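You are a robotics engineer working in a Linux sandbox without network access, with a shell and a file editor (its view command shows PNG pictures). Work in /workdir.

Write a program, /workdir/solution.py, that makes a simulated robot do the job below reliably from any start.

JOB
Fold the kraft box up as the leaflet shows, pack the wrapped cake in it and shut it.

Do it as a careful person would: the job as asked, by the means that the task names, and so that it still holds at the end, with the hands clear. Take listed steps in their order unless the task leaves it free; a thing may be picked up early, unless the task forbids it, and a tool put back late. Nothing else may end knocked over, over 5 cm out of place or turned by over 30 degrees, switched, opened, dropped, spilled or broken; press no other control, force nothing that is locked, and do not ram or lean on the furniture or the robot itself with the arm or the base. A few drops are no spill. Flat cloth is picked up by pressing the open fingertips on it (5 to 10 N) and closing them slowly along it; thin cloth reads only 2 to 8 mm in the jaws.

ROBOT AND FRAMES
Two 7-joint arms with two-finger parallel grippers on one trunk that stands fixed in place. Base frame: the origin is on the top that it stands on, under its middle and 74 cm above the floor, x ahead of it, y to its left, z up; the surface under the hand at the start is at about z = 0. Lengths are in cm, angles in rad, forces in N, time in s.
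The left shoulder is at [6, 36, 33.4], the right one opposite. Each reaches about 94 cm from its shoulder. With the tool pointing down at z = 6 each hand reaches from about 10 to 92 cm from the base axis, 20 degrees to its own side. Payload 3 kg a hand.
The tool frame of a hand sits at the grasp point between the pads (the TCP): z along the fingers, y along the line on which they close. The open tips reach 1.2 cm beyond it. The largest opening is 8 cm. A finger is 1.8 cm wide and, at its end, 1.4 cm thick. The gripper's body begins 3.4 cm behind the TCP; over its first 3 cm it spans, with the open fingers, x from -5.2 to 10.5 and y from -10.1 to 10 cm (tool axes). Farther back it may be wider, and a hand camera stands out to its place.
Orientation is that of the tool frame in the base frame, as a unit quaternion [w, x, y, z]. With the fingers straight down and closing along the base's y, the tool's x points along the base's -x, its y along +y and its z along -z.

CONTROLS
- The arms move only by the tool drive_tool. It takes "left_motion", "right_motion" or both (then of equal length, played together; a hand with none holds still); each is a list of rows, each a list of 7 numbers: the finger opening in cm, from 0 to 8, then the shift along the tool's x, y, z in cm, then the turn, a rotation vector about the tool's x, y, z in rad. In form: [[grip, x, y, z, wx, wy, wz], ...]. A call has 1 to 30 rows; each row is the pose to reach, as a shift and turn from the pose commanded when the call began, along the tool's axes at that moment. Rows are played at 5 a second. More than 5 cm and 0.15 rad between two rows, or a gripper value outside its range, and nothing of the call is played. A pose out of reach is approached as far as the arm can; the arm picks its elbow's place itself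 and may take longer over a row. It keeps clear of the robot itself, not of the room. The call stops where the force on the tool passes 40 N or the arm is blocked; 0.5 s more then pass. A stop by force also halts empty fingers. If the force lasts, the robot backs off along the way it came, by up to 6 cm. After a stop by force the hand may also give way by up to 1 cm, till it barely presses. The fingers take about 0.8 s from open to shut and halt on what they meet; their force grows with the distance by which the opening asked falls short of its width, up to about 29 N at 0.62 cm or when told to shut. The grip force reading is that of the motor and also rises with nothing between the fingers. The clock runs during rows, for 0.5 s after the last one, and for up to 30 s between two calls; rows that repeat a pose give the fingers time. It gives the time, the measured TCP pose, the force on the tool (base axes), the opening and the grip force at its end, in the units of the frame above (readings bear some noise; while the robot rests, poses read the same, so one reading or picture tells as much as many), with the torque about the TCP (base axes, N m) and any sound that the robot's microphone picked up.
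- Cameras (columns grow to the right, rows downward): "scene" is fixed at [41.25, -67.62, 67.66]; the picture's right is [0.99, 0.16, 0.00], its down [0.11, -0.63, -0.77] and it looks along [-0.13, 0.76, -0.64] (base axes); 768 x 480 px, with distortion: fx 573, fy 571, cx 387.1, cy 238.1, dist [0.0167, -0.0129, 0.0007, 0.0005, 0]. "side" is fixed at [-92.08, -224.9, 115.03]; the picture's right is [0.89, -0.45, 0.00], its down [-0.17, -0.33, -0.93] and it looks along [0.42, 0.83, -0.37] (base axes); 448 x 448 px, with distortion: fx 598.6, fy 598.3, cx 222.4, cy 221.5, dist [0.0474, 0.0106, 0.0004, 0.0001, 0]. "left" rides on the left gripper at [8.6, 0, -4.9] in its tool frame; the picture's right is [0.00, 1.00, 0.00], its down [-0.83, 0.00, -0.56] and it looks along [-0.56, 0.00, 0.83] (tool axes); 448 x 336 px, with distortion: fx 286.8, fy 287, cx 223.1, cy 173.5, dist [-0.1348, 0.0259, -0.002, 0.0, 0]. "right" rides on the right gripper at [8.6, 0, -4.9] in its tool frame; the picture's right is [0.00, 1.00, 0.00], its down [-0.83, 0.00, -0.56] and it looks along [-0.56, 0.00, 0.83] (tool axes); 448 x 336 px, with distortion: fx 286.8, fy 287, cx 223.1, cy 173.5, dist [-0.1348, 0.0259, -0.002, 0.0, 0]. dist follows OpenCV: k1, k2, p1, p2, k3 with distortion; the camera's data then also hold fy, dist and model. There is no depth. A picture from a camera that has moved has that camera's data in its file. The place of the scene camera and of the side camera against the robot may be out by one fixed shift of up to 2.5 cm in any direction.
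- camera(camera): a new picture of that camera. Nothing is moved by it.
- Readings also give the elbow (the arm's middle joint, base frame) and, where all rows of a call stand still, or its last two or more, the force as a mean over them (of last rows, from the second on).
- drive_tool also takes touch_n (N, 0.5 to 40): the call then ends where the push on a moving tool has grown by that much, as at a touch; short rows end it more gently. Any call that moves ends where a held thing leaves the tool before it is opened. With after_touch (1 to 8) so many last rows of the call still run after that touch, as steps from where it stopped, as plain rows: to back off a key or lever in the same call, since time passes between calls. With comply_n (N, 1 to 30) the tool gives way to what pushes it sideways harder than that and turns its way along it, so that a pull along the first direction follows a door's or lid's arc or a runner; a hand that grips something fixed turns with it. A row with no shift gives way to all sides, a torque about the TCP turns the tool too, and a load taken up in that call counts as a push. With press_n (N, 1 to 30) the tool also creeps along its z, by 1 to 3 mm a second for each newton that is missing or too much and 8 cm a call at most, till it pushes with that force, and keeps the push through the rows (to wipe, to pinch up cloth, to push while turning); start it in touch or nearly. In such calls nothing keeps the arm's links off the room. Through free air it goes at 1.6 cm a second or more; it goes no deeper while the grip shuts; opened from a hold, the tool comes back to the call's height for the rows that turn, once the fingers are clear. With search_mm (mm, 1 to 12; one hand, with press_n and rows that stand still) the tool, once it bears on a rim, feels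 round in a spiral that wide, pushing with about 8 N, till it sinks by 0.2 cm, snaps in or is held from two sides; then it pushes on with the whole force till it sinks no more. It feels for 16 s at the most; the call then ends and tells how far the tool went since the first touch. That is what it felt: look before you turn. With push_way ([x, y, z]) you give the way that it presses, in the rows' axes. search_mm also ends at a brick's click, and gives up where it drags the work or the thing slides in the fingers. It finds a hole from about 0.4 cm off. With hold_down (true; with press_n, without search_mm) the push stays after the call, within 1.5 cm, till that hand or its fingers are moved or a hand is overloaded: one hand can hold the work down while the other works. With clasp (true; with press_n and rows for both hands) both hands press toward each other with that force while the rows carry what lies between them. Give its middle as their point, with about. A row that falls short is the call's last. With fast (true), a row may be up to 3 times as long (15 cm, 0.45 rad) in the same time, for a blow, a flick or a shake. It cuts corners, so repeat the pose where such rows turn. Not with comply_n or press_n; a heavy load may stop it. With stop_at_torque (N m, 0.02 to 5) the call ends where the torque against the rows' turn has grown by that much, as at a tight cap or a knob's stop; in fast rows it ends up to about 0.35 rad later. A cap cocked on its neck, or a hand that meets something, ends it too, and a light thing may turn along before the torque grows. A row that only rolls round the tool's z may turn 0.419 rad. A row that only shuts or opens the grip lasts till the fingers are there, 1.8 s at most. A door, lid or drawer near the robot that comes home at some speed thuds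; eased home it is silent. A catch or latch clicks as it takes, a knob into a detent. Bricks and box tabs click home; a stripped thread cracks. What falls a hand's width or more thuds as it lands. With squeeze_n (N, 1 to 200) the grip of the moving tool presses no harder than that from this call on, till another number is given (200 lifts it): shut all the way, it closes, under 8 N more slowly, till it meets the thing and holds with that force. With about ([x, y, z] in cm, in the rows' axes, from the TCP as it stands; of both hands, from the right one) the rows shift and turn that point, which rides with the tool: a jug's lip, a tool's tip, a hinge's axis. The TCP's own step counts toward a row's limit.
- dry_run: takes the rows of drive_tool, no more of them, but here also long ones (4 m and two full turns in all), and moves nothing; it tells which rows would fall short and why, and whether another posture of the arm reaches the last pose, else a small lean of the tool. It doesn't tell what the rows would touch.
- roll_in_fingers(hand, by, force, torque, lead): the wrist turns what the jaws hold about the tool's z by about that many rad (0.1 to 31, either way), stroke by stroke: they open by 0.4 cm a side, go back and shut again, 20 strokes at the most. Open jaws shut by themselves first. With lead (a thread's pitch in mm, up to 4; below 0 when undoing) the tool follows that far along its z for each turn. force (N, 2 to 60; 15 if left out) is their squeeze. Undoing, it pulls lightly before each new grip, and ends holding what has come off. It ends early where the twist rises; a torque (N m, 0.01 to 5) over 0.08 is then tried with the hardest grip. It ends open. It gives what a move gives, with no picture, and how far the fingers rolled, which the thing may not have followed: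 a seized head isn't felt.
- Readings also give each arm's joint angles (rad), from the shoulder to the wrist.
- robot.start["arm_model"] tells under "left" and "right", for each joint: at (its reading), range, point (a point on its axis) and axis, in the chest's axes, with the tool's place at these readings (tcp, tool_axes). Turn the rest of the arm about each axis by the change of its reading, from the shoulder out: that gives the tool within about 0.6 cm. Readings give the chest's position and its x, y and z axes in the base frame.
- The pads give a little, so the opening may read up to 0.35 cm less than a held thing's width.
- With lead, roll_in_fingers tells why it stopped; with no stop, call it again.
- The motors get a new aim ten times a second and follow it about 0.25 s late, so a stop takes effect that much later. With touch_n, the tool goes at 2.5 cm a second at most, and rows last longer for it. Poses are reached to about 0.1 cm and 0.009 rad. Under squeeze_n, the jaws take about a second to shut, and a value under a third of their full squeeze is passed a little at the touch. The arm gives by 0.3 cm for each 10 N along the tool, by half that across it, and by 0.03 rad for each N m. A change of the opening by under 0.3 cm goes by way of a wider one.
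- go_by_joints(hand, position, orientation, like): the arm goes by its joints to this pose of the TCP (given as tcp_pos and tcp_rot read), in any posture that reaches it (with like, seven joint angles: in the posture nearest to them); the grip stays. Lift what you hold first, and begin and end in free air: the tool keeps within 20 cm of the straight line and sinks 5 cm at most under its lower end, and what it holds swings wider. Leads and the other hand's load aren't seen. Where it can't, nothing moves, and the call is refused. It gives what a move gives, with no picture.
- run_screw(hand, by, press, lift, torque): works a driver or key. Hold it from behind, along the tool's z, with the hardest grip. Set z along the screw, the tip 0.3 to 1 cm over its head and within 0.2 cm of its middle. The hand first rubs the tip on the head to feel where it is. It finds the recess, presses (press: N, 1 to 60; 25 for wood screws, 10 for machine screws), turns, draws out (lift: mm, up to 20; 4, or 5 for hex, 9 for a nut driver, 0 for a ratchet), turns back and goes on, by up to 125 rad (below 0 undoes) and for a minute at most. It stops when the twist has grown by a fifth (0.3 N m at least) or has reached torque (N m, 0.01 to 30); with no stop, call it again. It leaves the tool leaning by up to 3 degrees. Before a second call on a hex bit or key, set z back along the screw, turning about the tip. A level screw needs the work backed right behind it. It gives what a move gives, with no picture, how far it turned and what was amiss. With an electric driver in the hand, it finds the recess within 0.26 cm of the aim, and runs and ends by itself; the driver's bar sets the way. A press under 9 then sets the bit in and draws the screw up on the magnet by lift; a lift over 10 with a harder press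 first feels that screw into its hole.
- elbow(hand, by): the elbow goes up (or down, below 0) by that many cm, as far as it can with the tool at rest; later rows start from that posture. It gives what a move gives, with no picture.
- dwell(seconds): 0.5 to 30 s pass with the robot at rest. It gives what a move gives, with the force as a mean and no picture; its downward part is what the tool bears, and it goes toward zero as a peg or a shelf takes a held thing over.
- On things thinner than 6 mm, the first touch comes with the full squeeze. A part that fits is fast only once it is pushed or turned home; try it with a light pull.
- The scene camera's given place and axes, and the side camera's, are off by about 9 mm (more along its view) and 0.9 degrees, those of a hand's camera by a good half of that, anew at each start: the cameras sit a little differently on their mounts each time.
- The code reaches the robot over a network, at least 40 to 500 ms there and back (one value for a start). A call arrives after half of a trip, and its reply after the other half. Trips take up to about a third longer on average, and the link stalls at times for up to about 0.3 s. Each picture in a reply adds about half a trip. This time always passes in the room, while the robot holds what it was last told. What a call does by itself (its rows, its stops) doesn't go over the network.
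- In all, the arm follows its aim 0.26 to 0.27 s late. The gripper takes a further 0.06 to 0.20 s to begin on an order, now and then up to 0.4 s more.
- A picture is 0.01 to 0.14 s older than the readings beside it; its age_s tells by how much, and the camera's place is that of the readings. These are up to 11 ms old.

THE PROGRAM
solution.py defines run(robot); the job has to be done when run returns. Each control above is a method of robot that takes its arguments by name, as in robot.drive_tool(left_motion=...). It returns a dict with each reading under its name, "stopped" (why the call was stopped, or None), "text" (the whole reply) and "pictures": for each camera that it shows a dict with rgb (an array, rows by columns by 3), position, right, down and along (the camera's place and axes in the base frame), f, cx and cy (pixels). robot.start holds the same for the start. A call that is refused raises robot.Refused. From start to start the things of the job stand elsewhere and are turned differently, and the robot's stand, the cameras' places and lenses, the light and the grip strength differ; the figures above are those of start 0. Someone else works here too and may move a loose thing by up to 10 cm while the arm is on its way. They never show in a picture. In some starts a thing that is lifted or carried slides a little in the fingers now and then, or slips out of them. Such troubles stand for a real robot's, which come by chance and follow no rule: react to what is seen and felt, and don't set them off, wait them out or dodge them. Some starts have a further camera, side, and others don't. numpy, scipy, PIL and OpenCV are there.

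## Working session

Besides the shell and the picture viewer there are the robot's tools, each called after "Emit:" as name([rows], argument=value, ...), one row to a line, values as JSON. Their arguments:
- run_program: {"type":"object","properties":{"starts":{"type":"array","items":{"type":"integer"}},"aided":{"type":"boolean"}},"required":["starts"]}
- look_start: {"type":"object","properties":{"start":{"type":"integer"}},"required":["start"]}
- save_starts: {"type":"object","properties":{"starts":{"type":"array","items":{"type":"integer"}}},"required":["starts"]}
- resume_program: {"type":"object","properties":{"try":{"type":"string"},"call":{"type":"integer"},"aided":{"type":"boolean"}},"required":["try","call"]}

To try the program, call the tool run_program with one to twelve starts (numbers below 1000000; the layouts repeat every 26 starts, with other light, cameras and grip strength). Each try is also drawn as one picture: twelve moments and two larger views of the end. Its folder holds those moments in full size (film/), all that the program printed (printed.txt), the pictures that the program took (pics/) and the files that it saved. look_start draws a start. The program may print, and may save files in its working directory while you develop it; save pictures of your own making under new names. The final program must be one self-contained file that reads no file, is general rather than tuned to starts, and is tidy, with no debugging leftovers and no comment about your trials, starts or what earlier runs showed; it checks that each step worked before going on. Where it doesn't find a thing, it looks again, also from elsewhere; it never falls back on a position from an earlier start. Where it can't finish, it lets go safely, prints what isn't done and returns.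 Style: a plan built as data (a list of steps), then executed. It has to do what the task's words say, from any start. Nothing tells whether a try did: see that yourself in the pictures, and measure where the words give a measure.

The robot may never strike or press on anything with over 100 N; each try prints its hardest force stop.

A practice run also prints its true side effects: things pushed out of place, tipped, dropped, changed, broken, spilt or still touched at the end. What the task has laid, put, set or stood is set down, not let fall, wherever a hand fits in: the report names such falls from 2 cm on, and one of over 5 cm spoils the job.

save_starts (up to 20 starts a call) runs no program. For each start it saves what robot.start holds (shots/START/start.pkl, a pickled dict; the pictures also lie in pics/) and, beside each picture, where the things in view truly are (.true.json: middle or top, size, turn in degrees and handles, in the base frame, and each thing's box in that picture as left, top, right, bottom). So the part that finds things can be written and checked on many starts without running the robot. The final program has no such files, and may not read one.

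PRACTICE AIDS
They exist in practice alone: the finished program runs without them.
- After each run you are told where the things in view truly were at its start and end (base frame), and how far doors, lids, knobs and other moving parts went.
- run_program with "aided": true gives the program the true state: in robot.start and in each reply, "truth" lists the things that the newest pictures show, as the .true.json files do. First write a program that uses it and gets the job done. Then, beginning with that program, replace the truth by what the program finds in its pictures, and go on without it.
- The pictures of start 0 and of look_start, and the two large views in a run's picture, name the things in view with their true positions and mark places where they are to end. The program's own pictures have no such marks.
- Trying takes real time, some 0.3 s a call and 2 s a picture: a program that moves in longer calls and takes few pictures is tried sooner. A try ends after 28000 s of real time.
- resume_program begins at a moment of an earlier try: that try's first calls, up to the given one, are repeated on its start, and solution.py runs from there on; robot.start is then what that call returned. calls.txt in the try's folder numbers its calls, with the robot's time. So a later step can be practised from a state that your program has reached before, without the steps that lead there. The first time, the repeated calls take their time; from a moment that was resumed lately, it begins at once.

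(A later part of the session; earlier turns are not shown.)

```bash
cd /workdir && cat src/a_geo.py src/b_arm.py
```

```text
import re
from contextlib import suppress
from functools import partial
from itertools import dropwhile, groupby, product

import cv2
import numpy as np
from scipy import ndimage, optimize, sparse
from scipy.linalg import block_diag
from scipy.sparse.csgraph import dijkstra
from scipy.spatial import cKDTree
from scipy.spatial.transform import Rotation

rad, norm = np.radians, np.linalg.norm
EU, EV, UP = np.eye(3)
SIDE = {'left': 1, 'right': -1}
OTHER = {'left': 'right', 'right': 'left'}


class Failed(Exception):
    """A step did not do what it should."""


class Blocked(Failed):
    """There is no room for a move."""


class Refused(Failed):
    """The robot did not take a call."""


# ---------------------------------------------------------------- geometry

def vec(*x):
    return np.array(x, float)


def unit(v):
    return v / np.maximum(norm(v, axis=-1, keepdims=True), 1e-9)


def dot(a, b):
    return (a * b).sum(-1, keepdims=True)


def cos(degrees):
    return np.cos(rad(degrees))


def sin(degrees):
    return np.sin(rad(degrees))


def wrap(angle):
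    return (angle + np.pi) % (2 * np.pi) - np.pi


def turn(rotvec):
    return Rotation.from_rotvec(rotvec).as_matrix()


def rotvec(R):
    return Rotation.from_matrix(R).as_rotvec()


def yawed(yaw):
    c, s, o = np.cos(yaw), np.sin(yaw), np.zeros_like(yaw)
    return np.stack([c, -s, o, s, c, o, o, o, o + 1], -1).reshape(np.shape(yaw) + (3, 3))


def tool(z, x):
    """Tool axes with the fingers along z and the camera on the side of x."""
    z = unit(np.asarray(z, float))
    x = unit(x - z * (x @ z))
    return np.c_[x, np.cross(z, x), z]


def placed(place, points):
    """Points of a thing that stands at place (x, y, yaw), in the base frame; place may be an array."""
    return points @ np.swapaxes(yawed(place[..., 2]), -1, -2) + (place * [1, 1, 0])[..., None, :]


def posed(place, p, R):
    """A tool pose given in the frame of a thing at place, in the base frame."""
    Z = yawed(place[..., 2])
    return Z @ p + place * [1, 1, 0], Z @ R


def strides(a, b, step, angle=0.14):
    """The number of steps that the way from one waypoint (position, axes, opening) to another takes."""
    return max(1, int(np.ceil(max(norm(b[0] - a[0]) / step, norm(rotvec(a[1].T @ b[1])) / angle) - 1e-6)))


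def between(a, b, count):
    """Waypoints in even steps from one waypoint to another."""
    spin, shares = rotvec(a[1].T @ b[1]), np.arange(1, count + 1) / count
    return [(a[0] + k * (b[0] - a[0]), a[1] @ turn(k * spin), a[2] + k * (b[2] - a[2])) for k in shares]


def apart(a, b):
    """How far two places of the box are from each other, at about its walls."""
    return norm([*(a - b)[:2], 12 * wrap(a[2] - b[2])])


def around(corners, step):
    """Points along a closed outline, at most step apart."""
    corners = np.asarray(corners, float)
    return np.concatenate([np.linspace(a, b, int(np.ceil(norm(b - a) / step)), endpoint=False)
                           for a, b in zip(corners, np.roll(corners, -1, 0))])


def rect(u0, u1, v0, v1):
    return [(u0, v0), (u1, v0), (u1, v1), (u0, v1)]


# ---------------------------------------------------------------- the card
# Box frame: the middle of the base, u to the right, v toward the lid, z up.

CARD = 0.2
HALF_U, HALF_V, WALL = 8.58, 6.1, 7.18
EAR_U, TOP, INNER = 8.33, 0.48, 7.0
LID_V, LID, WING_U, WING, TUCK = HALF_V + WALL, 11.97, 7.75, 6.35, 6.6
TRAY, CAKE, LEAFLET = vec(13, 19, 1.2), vec(5.6, 12.5, 4.6), vec(42, 19.3, 26.5)
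CAKE_GRIP, TRAY_FLOOR = 4.15, 0.4


def cut_panels():
    """Each panel of the flat blank: its parent, a point on its crease, its way out, its outline."""
    tuck_v, top_u = LID_V + LID, HALF_U + WALL
    tuck = [(7.35, 0), (7.35, 4.9), (6.8, 6.15), (5.5, TUCK + 0.1)]
    panels = {
        'base': (None, None, None, rect(-HALF_U, HALF_U, -HALF_V, HALF_V)),
        'front': ('base', -HALF_V * EV, -EV, rect(-EAR_U, EAR_U, -LID_V, -HALF_V)),
        'back': ('base', HALF_V * EV, EV, rect(-EAR_U, EAR_U, HALF_V, LID_V)),
        'lid': ('back', LID_V * EV, EV, rect(-WING_U, WING_U, LID_V, tuck_v)),
        'tuck': ('lid', tuck_v * EV, EV, [(s * u, tuck_v + v) for s in (1, -1) for u, v in tuck[::s]])}
    ear = [(EAR_U, 6.3), (14, 6.3), (14, 11.5), (11.7, 12.9), (EAR_U, 13.1)]
    wing = [(WING_U, 13.5), (10, 14.1), (12, 15.6), (14.15, 18.4), (14.15, 22.5), (WING_U, 24.9)]
    inner = [(top_u + TOP + u, v) for u, v in ((0, -5.9), (INNER, -5.55), (INNER, 5.55), (0, 5.9))]
    for s in (1, -1):
        for name, parent, crease, outline in (
                ('front ear', 'front', EAR_U, [(u, -v) for u, v in ear]),
                ('back ear', 'back', EAR_U, ear),
                ('wing', 'lid', WING_U, wing),
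                ('outer', 'base', HALF_U, rect(HALF_U, top_u, -HALF_V, HALF_V)),
                ('top', ('outer', s), top_u, rect(top_u, top_u + TOP, -HALF_V, HALF_V)),
                ('inner', ('top', s), top_u + TOP, inner)):
            panels[name, s] = (parent, s * crease * EU, s * EU, [(s * u, v) for u, v in outline])
    return panels


PANELS = cut_panels()


def hinged(angles):
    """Turn and shift of every panel from its flat place, for crease angles in degrees."""
    frames = {}
    for name, (parent, crease, way, _) in PANELS.items():
        R, t = np.eye(3), CARD / 2 * UP
        if parent:
            R, t = frames[parent]
            bend = turn(np.cross(way, UP) * rad(angles.get(name, 0)))
            R, t = R @ bend, t + R @ (crease - bend @ crease)
        frames[name] = R, t
    return frames


def folded(angles):
    """Corners of every panel in the box frame."""
    return {name: np.pad(PANELS[name][3], ((0, 0), (0, 1))) @ R.T + t for name, (R, t) in hinged(angles).items()}


def card_points(*states):
    """Points along the card's edges, in all of the given states of its creases."""
    points = np.concatenate([around(c, 2.5) for angles in states for c in folded(angles).values()])
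    return points[np.unique(np.round(points / 2.0), axis=0, return_index=True)[1]]


# ---------------------------------------------------------------- the arms

HAND = np.array(
    [(0, 0, 0, 1.6), (0, 0, -2.6, 2.4)]
    + [(0, y, z, 3.0) for y in (-7.4, -3.7, 0, 3.7, 7.4) for z in (-6.2, -9)]
    + [(-3.6, 0, -6.6, 2.4), (5, 0, -8, 1.9), (7.4, 0, -7.3, 1.9), (9.7, 0, -6.6, 2.1)]
    + [(0, 0, -14, 4.6), (0, 0, -18, 4.6), (0, 0, -22, 4.9), (0, 0, -25, 5.5)])
RADII = np.r_[HAND[:, 3], 4.8, 5.4, 6.2, 5.6, 5.2, 6.5, 6.5, 6.5, 7, 6.5, 6.5]
SWAY = np.r_[0.5 + 0 * HAND[:, 3], 0.5, 0.5, 0.5, 0.6, 0.7, 1, 1, 1.2, 1.2, 1, 0.7]
LOWEST, HIGHEST = vec(-2.8, -1.65, -2.8, 0.75, -2.75, -0.5, -3.54), vec(2.8, 1.65, 2.8, 3.03, 2.75, 3, 1.97)
LEVER, ARM_LEVER = vec(10, 10, 10, 30, 10, 15, 15), vec(55, 55, 35, 45, 25, 25, 11)
LINKS = np.array([(0, 0, 0), (0, 0, 0), (0, 0, 31.6), (8.25, 0, 0), (-8.25, 0, 38.4), (0, 0, 0), (-8.8, 0, 10.7)])


def shoulder(hand):
    return vec(6, 36 * SIDE[hand], 33.4)


def cover(hand, p, R, elbow, wrist, fore, y6):
    """Centres of the spheres that cover an arm; fore runs along the forearm and y6 along the wrist's hinge."""
    S, mid, bulge = shoulder(hand), wrist - 22 * fore, -SIDE[hand] * y6
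    links = [(p - 20.7 * R[..., 2] + wrist) / 2, wrist, *(wrist + (8 - k / 12) * bulge - k * fore for k in (0, 6, 12)),
             mid, (2 * mid + elbow) / 3, (mid + 2 * elbow) / 3, elbow, (2 * elbow + S) / 3, (elbow + 2 * S) / 3]
    return np.concatenate([p[..., None, :] + HAND[:, :3] @ np.swapaxes(R, -1, -2), np.stack(links, -2)], -2)


def linked(hand, q):
    """Tool poses for rows of joint angles, and each joint's place, frame and axis."""
    p, R, joints = shoulder(hand), np.eye(3), []
    for i, link in enumerate(LINKS):
        axis = EV if i % 2 else -SIDE[hand] * UP
        p, R = p + R @ link, R @ turn(q[:, i:i + 1] * axis)
        joints.append((p, R, R @ axis))
    return p + 10 * R[..., 2], R, joints


def forward(hand, q):
    """Tool poses and covering spheres for rows of joint angles."""
    p, R, joints = linked(hand, q)
    return p, R, cover(hand, p, R, joints[3][0], joints[4][0], joints[4][1][..., 2], joints[4][1][..., 1])


def follow(hand, q, p, R):
    """Rows of joint angles after the tool has been driven to poses close by: the arm takes the least change of its joints."""
    for _ in range(2):
        at, axes, joints = linked(hand, q)
        J = np.stack([np.c_[np.cross(axis, at - point) / 100, axis] for point, _, axis in joints], -1)
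        miss = np.c_[(p - at) / 100, rotvec(R @ np.swapaxes(axes, 1, 2))]
        q = q + dot(np.swapaxes(J, 1, 2), np.linalg.solve(J @ np.swapaxes(J, 1, 2) + 1e-5 * np.eye(6), miss[..., None]).swapaxes(1, 2))[..., 0]
    return q


def spun(v, axis, angle):
    along = dot(v, axis) * axis
    return along + np.cos(angle) * (v - along) + np.sin(angle) * np.cross(axis, v)


def spare_reach(q):
    """How far joint angles are from the ends of their ranges, roughly in cm at the tool."""
    return np.minimum((q - LOWEST) * LEVER, (HIGHEST - q) * LEVER).min(-1)


def posture(hand, p, R):
    """The elbow-up posture for tool poses: joint angles, spare reach, spheres."""
    s, S, x, z = SIDE[hand], shoulder(hand), R[..., 0], R[..., 2]
    a, b = np.hypot(31.6, 8.25), np.hypot(38.4, 8.25)
    lead_a, lead_b = np.arctan2(8.25, 31.6), np.arctan2(8.25, 38.4)
    flange = p - 20.7 * z
    offset = ahead = unit(np.cross(z, np.cross(UP, flange - S)))
    aside = np.cross(ahead, z)
    for last in (False, False, False, True):
        wrist = flange - 8.8 * offset
        d = wrist - S
        out, D = unit(d * [1, 1, 0]), np.clip(norm(d, axis=-1, keepdims=True), 8, 71.5)
        q2 = np.arctan2(dot(d, out), d[..., 2:]) - np.arccos((a * a + D * D - b * b) / (2 * a * D)) - lead_a
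        q4 = np.pi + lead_a + lead_b - np.arccos((a * a + b * b - D * D) / (2 * a * b))
        fore = out * np.sin(q2 + q4) + UP * np.cos(q2 + q4)
        if not last:
            u, v = dot(fore, ahead), dot(fore, aside)
            offset = unit(v * aside + ahead * (u + (0.3 - np.minimum(u, 0)) * np.maximum(1 - (v / 0.4) ** 2, 0)))
    line, y6 = unit(d), np.cross(offset, z)
    level = dot(fore, line) * dot(line, y6)
    u, v = dot(fore, y6) - level, dot(np.cross(line, fore), y6)
    share = -level / np.maximum(np.hypot(u, v), 1e-9)
    swing = np.arctan2(v, u) - np.copysign(np.arccos(np.clip(share, -1, 1)), v)
    fore, y4, upper, bent = (spun(w, line, swing) for w in (
        fore, np.cross(UP, out), *(out * np.sin(k) + UP * np.cos(k) for k in (q2, q2 + lead_a))))
    y2 = unit(np.cross(UP, upper + 1e-6 * out))
    y2 = y2 * np.copysign(1, dot(y2, y4))
    q = np.concatenate([
        s * np.arctan2(y2[..., :1], y2[..., 1:2]), np.arctan2(dot(upper, np.cross(y2, UP)), upper[..., 2:]),
        -s * np.arctan2(dot(y4, np.cross(upper, y2)), dot(y4, y2)), q4,
        -s * np.arctan2(dot(y6, np.cross(fore, y4)), dot(y6, y4)), np.arctan2(dot(fore, offset), dot(fore, z)),
        wrap(-s * np.arctan2(dot(x, y6), -dot(x, offset)) + 0.785) - 0.785], -1)
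    spare = np.minimum.reduce([spare_reach(q), 10 * (1 - abs(swing[..., 0])), 20 * (0.97 - abs(share[..., 0]))])
    return q, spare, cover(hand, p, R, S + a * bent, wrist, fore, y6)


def arm_gap(P, Q, radii=RADII):
    """Least gap between two arms' spheres."""
    d = (P * P).sum(-1)[..., :, None] + (Q * Q).sum(-1)[..., None, :] - 2 * P @ np.swapaxes(Q, -1, -2)
    return (np.sqrt(np.maximum(d, 0)) - radii[:, None] - radii).min((-1, -2))


def body_gap(P, own=0):
    """Distance of points to the robot's mast and its arms' columns, but for the column on side own."""
    x, y, z = P[..., 0], P[..., 1], P[..., 2]
    d = np.minimum(np.maximum(np.hypot(np.maximum(x, np.minimum(0, x + 8)), y) - 5.5, z - 11),
                   np.hypot((x + 0.4 * np.maximum(z - 8, 0)) * 0.93, y) - np.interp(z, [12, 22], [3.3, 5.4]))
    for s in (1, -1):
        d = np.minimum(d, np.maximum(np.hypot(np.maximum(x - 6, np.minimum(0, x + 1)), y - 36 * s) - 9.3, z - 14))
        if s != own:
            r = np.hypot(x - 6, y - 36 * s)
            d = np.minimum(d, np.minimum(np.maximum(r - 7.5, z - 33), np.hypot(r, z - 33.4) - 14.8))
    return d


def block_gap(P, place, size, sloped=False):
    """Distance of points to a block on the table; a sloped one leans back along its y."""
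    X = (P - place * [1, 1, 0]) @ yawed(place[2])
    u, v, w = abs(X[..., 0]) - size[0] / 2, abs(X[..., 1]) - size[1] / 2, X[..., 2] - size[2]
    d = np.sqrt(np.maximum(u, 0) ** 2 + np.maximum(v, 0) ** 2 + np.maximum(w, 0) ** 2)
    d = d + np.minimum(np.maximum(np.maximum(u, v), w), 0)
    return np.maximum(d, 0.46 * X[..., 2] - 0.89 * (X[..., 1] + size[1] / 2)) if sloped else d
```

```bash
cd /workdir && cat src/c_ops.py
```

```text
# ---------------------------------------------------------------- the folds, as data
# A fold is a list of moves in the box frame. A move is (kind, paths, options); paths gives each of the
# roles 'work' and 'hold' its waypoints (position, axes, opening).

TIP, FINGER_X, FINGER_Y = 1.23, 0.9, 1.45
BOTH = 1, -1
FOOTING = rect(-6, 6, -4, 4)
PINCHES = {'front': [(0, 0, 1), (0, 0, -1), (1, 30, 1), (-1, 30, 1)],
           'tuck': [(0, 0, 1), (0, 0, -1), (1, 25, 1), (-1, 25, 1), (1, 25, -1), (-1, 25, -1)]}
PRESSES = [(u, v, yaw) for u, v in ((0, 0), (0, 19), (0, -9.5), (12, 0), (-12, 0), (19.5, 0), (-19.5, 0))
           for yaw in (0, 90, 180, 270)]
# Ways to hold the blank down beside the working hand: turn, lean, side of the camera, sideways shift.
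STAYS = sorted({(s * yaw, lean, flip, s * off) for s in BOTH for yaw, lean, flips, off in (
    (0, 10, BOTH, 0), (0, 25, BOTH, 0), (0, 40, [-1], 0), (30, 10, BOTH, 0), (30, 40, [-1], 0),
    (30, 40, [-1], -3.5), (55, 25, BOTH, 0), (55, 25, [1], -3.5)) for flip in flips})


def move(kind, options=None, **paths):
    return kind, {role: p if isinstance(p, list) else [p] for role, p in paths.items()}, options or {}


def pause(seconds):
    return move('wait', dict(seconds=seconds))


def fold(moves, states, after, grasp=None, ground=FOOTING, void=(), mishaps=(), trust=0.04):
    """states: the crease angles that the card passes through; after: those it ends with, or else mishaps;
    grasp: how the other hand holds the box meanwhile; ground, void: points that must and must not be over the table;
    trust: how much it counts for the outcome that the moves went through."""
    ground, void = (np.array([(*point[:2], 0) for point in points], float) for points in (ground, void))
    return dict(moves=moves, states=states, after=after, grasp=grasp, ground=ground, void=void, mishaps=mishaps, trust=trust)


def rest(angle):
    """The angle that a crease springs back to."""
    return round(0.62 * (angle - 10))


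def shifted(way, by, opening=None):
    return way[0] + by, way[1], way[2] if opening is None else opening


def backed(way, by, opening=None):
    return shifted(way, -by * way[1][:, 2], opening)


def on_panel(angles, name, point, z, x, opening=0):
    """A waypoint that is fixed to a panel; point, z and x are given as the blank lies flat."""
    R, t = hinged(angles)[name]
    return R @ point + t, R @ tool(z, x), opening


def chain(back, pitch, heading):
    """Crease angles from the slopes of the back wall, the lid and the tuck flap."""
    return {'back': back, 'lid': pitch - back, 'tuck': heading - pitch}


def while_held(state, flap):
    if flap == 'front':
        return {'front': 90}
    if state.get('back', 0) < 30:
        return chain(0, 0, 68)
    return chain(84, 3, 68)


def pinch_way(angles, flap, end, lean, flip):
    """The jaws on a raised flap: at its middle, or toward one end and leaning away over it."""
    _, crease, way, _ = PANELS[flap]
    depth, off = (6.6 if end else 6.3, 5.5) if flap == 'front' else (5.1 if end else 4.7, 4.3)
    along = (end or 1) * EU
    return on_panel(angles, flap, crease + depth * way + end * off * EU, -sin(lean) * along - cos(lean) * way, flip * along)


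def press_way(u, v, yaw):
    """An edge of the shut fingers on the flat card."""
    R = tool(-UP, vec(cos(yaw), sin(yaw), 0)) @ turn(rad(15) * EU)
    return vec(u, v, CARD) - R @ vec(0, FINGER_Y, TIP), R, 0


def grasp_way(state, grasp):
    return press_way(*grasp) if grasp in PRESSES else pinch_way(while_held(state, grasp[0]), *grasp)


def pinch_path(state, grasp):
    """The waypoints from a free flap to the flap as it is held; the first has the jaws at a slant that they can take."""
    flap, held = grasp[0], while_held(state, grasp[0])
    free = {name: state.get(name, 0) for name in held}
    slope = sum(free.values())
    near = {**free, flap: free[flap] + np.clip(slope, 62, 105) - slope}
    path = [pinch_way({n: near[n] + k * (held[n] - near[n]) for n in held}, *grasp) for k in np.linspace(0, 1, 5)]
    return [(pinch_way(free, *grasp)[0], *path[0][1:]), *path]


def hand_gap(way, points):
    """Gap between the body of a hand and raised points of the card."""
    centres, points = way[0] + HAND[2:, :3] @ way[1].T, points[points[:, 2] > 1]
    return (cKDTree(points).query(centres)[0] - HAND[2:, 3]).min()


def rolled(way, side, angle, pivot):
    """A waypoint that rides on the box as its one side is lifted about a line pivot cm toward the other."""
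    R, at = turn(-side * rad(angle) * EV), -side * pivot * EU
    return at + R @ (way[0] - at), R @ way[1], way[2]


def nose_on(angles, name, along, flip):
    """Gives the waypoints that put the side of the shut fingers behind a flap, r cm from its crease."""
    parent, crease, way, _ = PANELS[name]
    Rp, tp = hinged(angles)[parent]

    def nose(angle, r, lean=22, lift=0.0):
        R = tool(-sin(lean) * way - cos(lean) * UP, flip * way)
        corner = (r * cos(angle) + 0.1 * sin(angle)) * way + (r * sin(angle) - 0.1 * cos(angle) + lift) * UP
        return Rp @ (crease + along + corner - R @ vec(-flip * FINGER_X, 0, TIP)) + tp, Rp @ R, 0

    return nose


def jaws_at(way, flip, point, across, lean, opening):
    """Jaws that close along way and lean out along it; point lies on the line of their tips, across cm beyond its middle."""
    z, y = -sin(lean) * way - cos(lean) * UP, cos(lean) * way - sin(lean) * UP
    return point - TIP * z - across * y, tool(z, flip * np.cross(way, UP)), opening


def astride(way, flip, near, far):
    """Jaws that have one fingertip on each of two points."""
    lean = np.degrees(np.arctan2(near[2] - far[2], (far - near) @ way))
    return jaws_at(way, flip, (near + far) / 2, 0, lean, norm(far - near))


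def leave(nose, angle):
    return move('go', work=[nose(a, 4.5) for a in np.linspace(angle - 20, angle / 2 - 15, 4)] + [nose(angle / 2 - 5, 11, 10)])


def lift_flap(state, name, share, flip, how, overhang):
    """Hold the blank down and push a flap upright with the side of the fingers. They get under its edge
    where it juts out over the table or is raised already; else they first draw it up by pushing on it."""
    _, crease, way, _ = PANELS[name]
    edge, goal, along = (WALL, 105, 6 * share) if name == 'front' else (TUCK, 112, 4.4 * share)
    hold_turn, hold_lean, hold_flip, off = how
    off *= -way[1]
    if 'back' in state or state.get(name, 0) > 35 or abs(along + off) > 6.1 or overhang and name != 'front':
        return None
    nose, away = nose_on({}, name, along * EU, flip), yawed(rad(hold_turn)) @ -way
    R = tool(-sin(hold_lean) * away - cos(hold_lean) * UP, hold_flip * away)
    stay = crease + (along + off) * EU - 11.2 * way + CARD * UP - R @ vec(hold_flip * FINGER_X, 0, TIP), R, 4
    ground, void, force = [*FOOTING, crease + 3 * way, crease - 12 * way], [], 12
    if overhang:
        ground, void = rect(-6, 6, 2, 6), [crease + 4.5 * way + (along + 1.5 * s) * EU for s in BOTH]
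        under = [nose(-15, edge + 2, 40), nose(-13, edge - 0.4, 40), nose(-6, edge - 0.6, 38), nose(2, edge - 0.6, 34)]
        start = [move('enter', work=nose(0, edge + 2.5, 40, 6)), move('feel', dict(force=10), work=under)]
    elif state.get(name, 0) > 10:
        start = [move('enter', work=nose(0, edge + 1.5, lift=10)), move('go', work=nose(9, edge + 1.2))]
    else:
        force, start = 27, [
            move('enter', work=nose(0, edge + 0.9, 0, 7)),
            move('settle', work=[nose(0, edge + 0.8, 0, lift) for lift in (0.7, 0.25, 0.05)]),
            move('catch', dict(force=12.5), work=nose(0, edge - 0.65, 0, 0.05)),
            move('go', work=[nose(a, edge - 0.65, 0, 0.05) for a in np.linspace(7, 42, 6)]),
            move('go', work=[nose(0, edge + 1.5, 10, 5), nose(9, edge + 1.2)])]
    over = [nose(a, np.interp(a, [9, 50, 100], [edge - 0.6, edge - 2, 3.8]), np.interp(a, [9, 35], [22 + 9 * overhang, 22]))
            for a in np.linspace(9, goal, goal // 7)]
    moves = [move('enter', hold=shifted(stay, 7 * UP)), move('press', dict(force=force), hold=stay), *start,
             move('go', work=over), pause(4), leave(nose, goal), move('go', hold=shifted(stay, 8 * UP))]
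    states = [{**state, name: a} for a in (0, 45, 90, goal)]
    if hand_gap(stay, card_points(*states[1:])) > 0.8:
        return fold(moves, states[:3], {name: rest(goal)}, None, ground, void, [{name: 22}])


def raise_walls(state, pinch, along, flip):
    """Fold the front wall flat and hold the base by it; push the lid up to it by the tuck flap, so the back wall folds."""
    grasp, nose = ('tuck', *pinch), nose_on({}, 'front', along * EU, flip)

    def tuck(back, pitch, heading):
        return pinch_way(chain(back, pitch, heading), *grasp)

    def taut(angle):
        return shifted(tuck(angle, angle, 56 + 0.6 * angle), vec(0, 0.7, 0.5 * sin(angle)))

    over = [(b, max(b - 136, -12), 62) for b in (60, 75, 90, 105, 120, 130, 138)]
    moves = [
        move('enter', work=nose(30, WALL + 0.8, 3, 7)),
        move('go', work=[nose(30, WALL + 0.8, 3, -0.8), *(nose(a, WALL, 3, -1.2) for a in (45, 60, 75, 90))]
             + [nose(a, 5, (a - 84) / 3) for a in range(100, 151, 10)]),
        move('bear', dict(force=13), work=[]),
        move('go', dict(step=2.5), hold=[taut(a) for a in (3, 3, 3, 10, 20, 30, 40, 50, 60, 70)]),
        pause(4),
        move('go', dict(step=4.9), hold=[*map(taut, (60, 50, 40, 30, 20, 12)), tuck(27, 1, 58)]),
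        move('go', dict(step=1), hold=tuck(45, -12, 60)),
        move('go', dict(step=1.5), hold=[tuck(*k) for k in over]),
        pause(5),
        move('go', hold=[tuck(b, 3, 68) for b in (120, 105, 84)]),
        move('lift', work=[]),
        move('go', work=[nose(a, 4.5, (a - 80) / 3) for a in (145, 120, 95, 80)] + [nose(85, 11, 0)])]
    front = {'front': 95, **{('front ear', s): -35 for s in BOTH}}
    after = {**front, **chain(66, -11, 49)}
    states = [state, {**state, 'front': 90, **chain(70, 70, 98)}, {**state, **after}]
    if state.get('back', 0) < 50 and all(state.get((name, s), 0) < 65 for name in ('front ear', 'back ear') for s in BOTH):
        return fold(moves, states, after, grasp, [*FOOTING, (0, 6)], mishaps=[front, {**front, **chain(25, -15, 48)}, after])


def turn_ear(state, pinch, wall, s, flip):
    """Take an ear between the fingers from above and turn it well past square."""
    name, w = (wall + ' ear', s), 1 if wall == 'back' else -1
    now = state.get(name, 0)

    def fork(angle, opening=0, lift=0):
        point = vec(s * (EAR_U + 4.2), w * (HALF_V + 5.4 + lift), 0)
        return on_panel({wall: 88, name: angle}, name, point, -w * EV, flip * s * EU, opening)

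    moves = [
        move('go', hold=pinch_way(chain(87, 3, 68), 'tuck', *pinch)),
        move('enter', work=fork(now, 5, 8)),
        move('feel', dict(force=10), work=fork(now, 5)),
        move('pinch', dict(force=10), work=fork(now)),
        move('feel', dict(force=18), work=[fork(a) for a in np.linspace(now, 140, 10)[1:]]),
        move('check', work=[]),
        pause(5),
        move('go', work=[fork(a) for a in (125, 110, 95, 82)] + [fork(82, 2.5)] * 3 + [fork(82, 2.5, 6)])]
    if now < 65 and state.get(('outer', s), 0) < 80:
        states = [{**state, **while_held(state, 'tuck')}]
        return fold(moves, states, {name: 81}, ('tuck', *pinch), mishaps=[{name: 35}, {name: 81}], trust=0.4)


def roll_side(state, pinch, s, flip):
    """Tip the box to get under a side's three panels, curl them over the ears and squeeze the inner wall home."""
    def at(u, z):
        return vec(s * u, 0, z)

    def inner(outer, heading, r):
        mid = (outer + heading) / 2
        return at(HALF_U + WALL * cos(outer) + TOP * cos(mid) + r * cos(heading) + 0.1 * sin(heading),
                  0.1 + WALL * sin(outer) + TOP * sin(mid) + r * sin(heading) - 0.1 * cos(heading))

    def vee(outer, heading, r, height):
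        return astride(s * EU, flip, inner(outer, heading, r), at(HALF_U + height * cos(outer) + 0.1, 0.1 + height * sin(outer)))

    jaws = partial(jaws_at, s * EU, flip)
    grasp = ('tuck', *pinch)
    stay = pinch_way(chain(83, 22, 75), *grasp)
    lifts = [(8, jaws(at(21, 3.5), 4, 30, 8)), (4, jaws(at(20.6, 5), 4, 30, 8)), (0, jaws(inner(24, 42, 5.2), 4, 28, 8))]
    curl = [jaws(inner(o, h, 5), g / 2, 25, g) for o, h, g in ((36, 62, 8), (48, 84, 7), (60, 108, 6), (72, 132, 5), (82, 155, 4))]
    again = [jaws(inner(o, h, 5), -3.5 - FINGER_Y, 40, 7) for o, h in ((45, 85), (58, 110), (68, 132))]
    squeeze = [vee(*k) for k in ((76, 152, 4.5, 5.7), (85, 180, 4.3, 5), (89, 210, 4.3, 4), (90, 240, 4.3, 3.3), (90, 258, 4.3, 3.1))]
    home = jaws(at(HALF_U - TOP / 2, 3.4), 0, 0, 0.1)
    behind = [jaws(at(20, 15), -5, 35, 7), jaws(at(19, 10), -5, 40, 7)]
    scoop = [
        move('go', hold=stay),
        move('travel', work=jaws(at(26.5, 9), 4, 30, 8)),
        move('go', hold=rolled(stay, s, 10, 11)),
        move('settle', work=jaws(at(24.5, 4.5), 4, 30, 8)),
        move('go', dict(step=1.5), work=[jaws(at(23, 1.6), 4, 30, 8), jaws(at(21.1, 1.6), 4, 30, 8)]),
        move('go', dict(step=1.5), work=[w for _, w in lifts], hold=[rolled(stay, s, a, 11) for a, _ in lifts]),
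        *[move('go', dict(step=1.5), work=w) for w in curl],
        pause(2),
        move('go', work=[curl[-2], curl[-3], jaws(at(17, 11), 3.5, 25, 7), jaws(at(19, 16), 3.5, 30, 7), *behind])]
    moves = [
        *(scoop if state.get(('outer', s), 0) < 35 else [move('go', hold=stay), move('travel', work=behind[1])]),
        *[move('go', dict(step=1.5), work=w) for w in again],
        *[move('go', dict(step=1), work=w) for w in squeeze],
        move('click', work=home),
        move('go', work=[shifted(home, 0, 3), shifted(home, 0, 3), shifted(home, 9 * UP, 3)]),
        move('go', hold=grasp_way(state, grasp))]
    held = {**state, **while_held(state, 'tuck')}
    shut = {'back': 85, 'lid': -85, 'front': 85, **{(name, s): 90 for name in ('outer', 'top', 'inner', 'front ear', 'back ear')}}
    mishaps = [dict(zip([('outer', s), ('top', s), ('inner', s)], angles))
               for angles in ((2, 30, 0), (20, 8, 3), (48, 22, 5), (50, 30, 60), (79, 65, 110))]
    mishaps[0].update({(ear, s): 64 for ear in ('front ear', 'back ear')})  # an ear that has sprung out keeps the wall down
    if state.get(('outer', s), 0) < 80:
        states = [held, {**held, ('outer', s): 10}, {**held, ('outer', s): 40, ('top', s): 15}]
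        return fold(moves, states, shut, grasp, mishaps=mishaps, trust=0.6)


def fold_wing(state, pinch, s, flip):
    """Hold the lid out level by the tuck flap, and push a wing so far over that it springs back to square."""
    held, name = {**state, **while_held(state, 'tuck')}, ('wing', s)
    nose = nose_on(held, name, 17.3 * EV, flip)
    over = [nose(a, 4.2, np.interp(a, [30, 90, 160], [45, 25, 19])) for a in np.linspace(-20, 160, 16)]
    under = [nose(a, r, 45) for a, r in ((-25, WING + 2.5), (-35, WING + 0.7), (-38, 5.3))]
    moves = [move('enter', work=nose(0, WING + 2.5, 45, 4)), move('go', dict(step=2), work=under + over),
             pause(4), leave(nose, 160)]
    if state.get(name, 0) < 85:
        return fold(moves, [held, {**held, name: 90}], {name: 93}, ('tuck', *pinch), mishaps=[{name: 45}, {name: 93}])


def cake_grip(along, flip, lean=0, askew=0):
    """The jaws across the cake, in the cake's frame."""
    return vec(0, along, CAKE_GRIP), yawed(rad(askew)) @ tool(-UP, flip * EV) @ turn(rad(lean) * EV), 8


def lower_cake(state, flip):
    """Set the cake down in the middle of the box."""
    grip = vec(0, 0.1, CARD + CAKE_GRIP), tool(-UP, flip * EU), 0
    moves = [move('travel', work=shifted(grip, 9.5 * UP)), move('set down', work=shifted(grip, 0, 6.6)),
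             move('go', work=shifted(grip, 11 * UP, 6.6))]
    if 'cake' not in state:
        return fold(moves, [state], {'cake': 1})


def shut_lid(state, flip):
    """Swing the lid up by its tuck flap; then ride it down between the jaws, which bend the flap in behind the front wall."""
    def out(angle):
        return vec(0, cos(angle), sin(angle))

    def on_lid(pitch, from_end):
        return vec(0, HALF_V, 0.1) + WALL * out(85) + (LID - from_end) * out(pitch) + 0.1 * out(pitch - 90)

    def on_tuck(pitch, bend, r, off=0.0):
        return on_lid(pitch, 0) - 0.1 * out(pitch - 90) + r * out(pitch + bend) + (0.1 + off) * out(pitch + bend - 90)

    def shove(pitch, bend, r, lean):
        off = FINGER_Y / 2 * abs(sin(pitch + bend + lean))
        return jaws_at(EV, flip, on_tuck(pitch, bend, r, off), -4 - FINGER_Y / 2, lean, 8)

    def ride(pitch, bend, from_end, r):
        return astride(EV, flip, on_tuck(pitch, bend, r), on_lid(pitch, from_end))

    def push(pitch, from_end, lean):
        return jaws_at(EV, flip, on_lid(pitch, from_end), 4, lean, 8)

    def slowly(*ways):
        return [move('go', dict(step=0.7), work=list(ways))]

    swing = [shove(p, 57 + p / 10, np.interp(p, [0, 70, 106], [3.8, 4.3, 5.6]), max(25, 40 - p / 3)) for p in range(2, 107, 13)]
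    behind = shifted(swing[0], 2.5 * EV)
    moves = [
        move('enter', work=backed(behind, 7)),
        move('go', work=behind),
        *slowly(*swing),
        *slowly(*(ride(*k) for k in ((114, 70, 3.4, 5.2), (120, 82, 4.2, 5.3), (125, 96, 4.6, 5.3), (129, 109, 4.8, 5.3)))),
        pause(3),
        *slowly(*(ride(pitch, 109, 4.8, 5.3) for pitch in (135, 141, 146))),
        *slowly(ride(153, 107, 5.5, 4.1)),
        *slowly(*(push(*k) for k in ((158, 6, -6), (165, 5.5, 0), (172, 4, 0)))),
        move('touch', dict(force=6), work=push(184, 3, 0)),
        pause(8),
        move('go', work=shifted(push(180, 3, 0), 9 * UP))]
    after = {'lid': 95, 'tuck': 85}
    if state['back'] + state['lid'] < 170:
        states = [state, {**state, 'lid': 5}, {**state, **after}]
        return fold(moves, states, after, mishaps=[*({'lid': angle} for angle in (-40, 0, 35, 65)), after])


def above_table(job):
    ways = [way for _, paths, _ in job['moves'] for path in paths.values() for way in path]
    return len(job['void']) or min((p[2] + HAND[2:, :3] @ R[2] - HAND[2:, 3]).min() for p, R, _ in ways) > 0


def variants(build, state, *choices):
    return [dict(job, choice=c) for c in product(*choices) if (job := build(state, *c)) and above_table(job)]
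```

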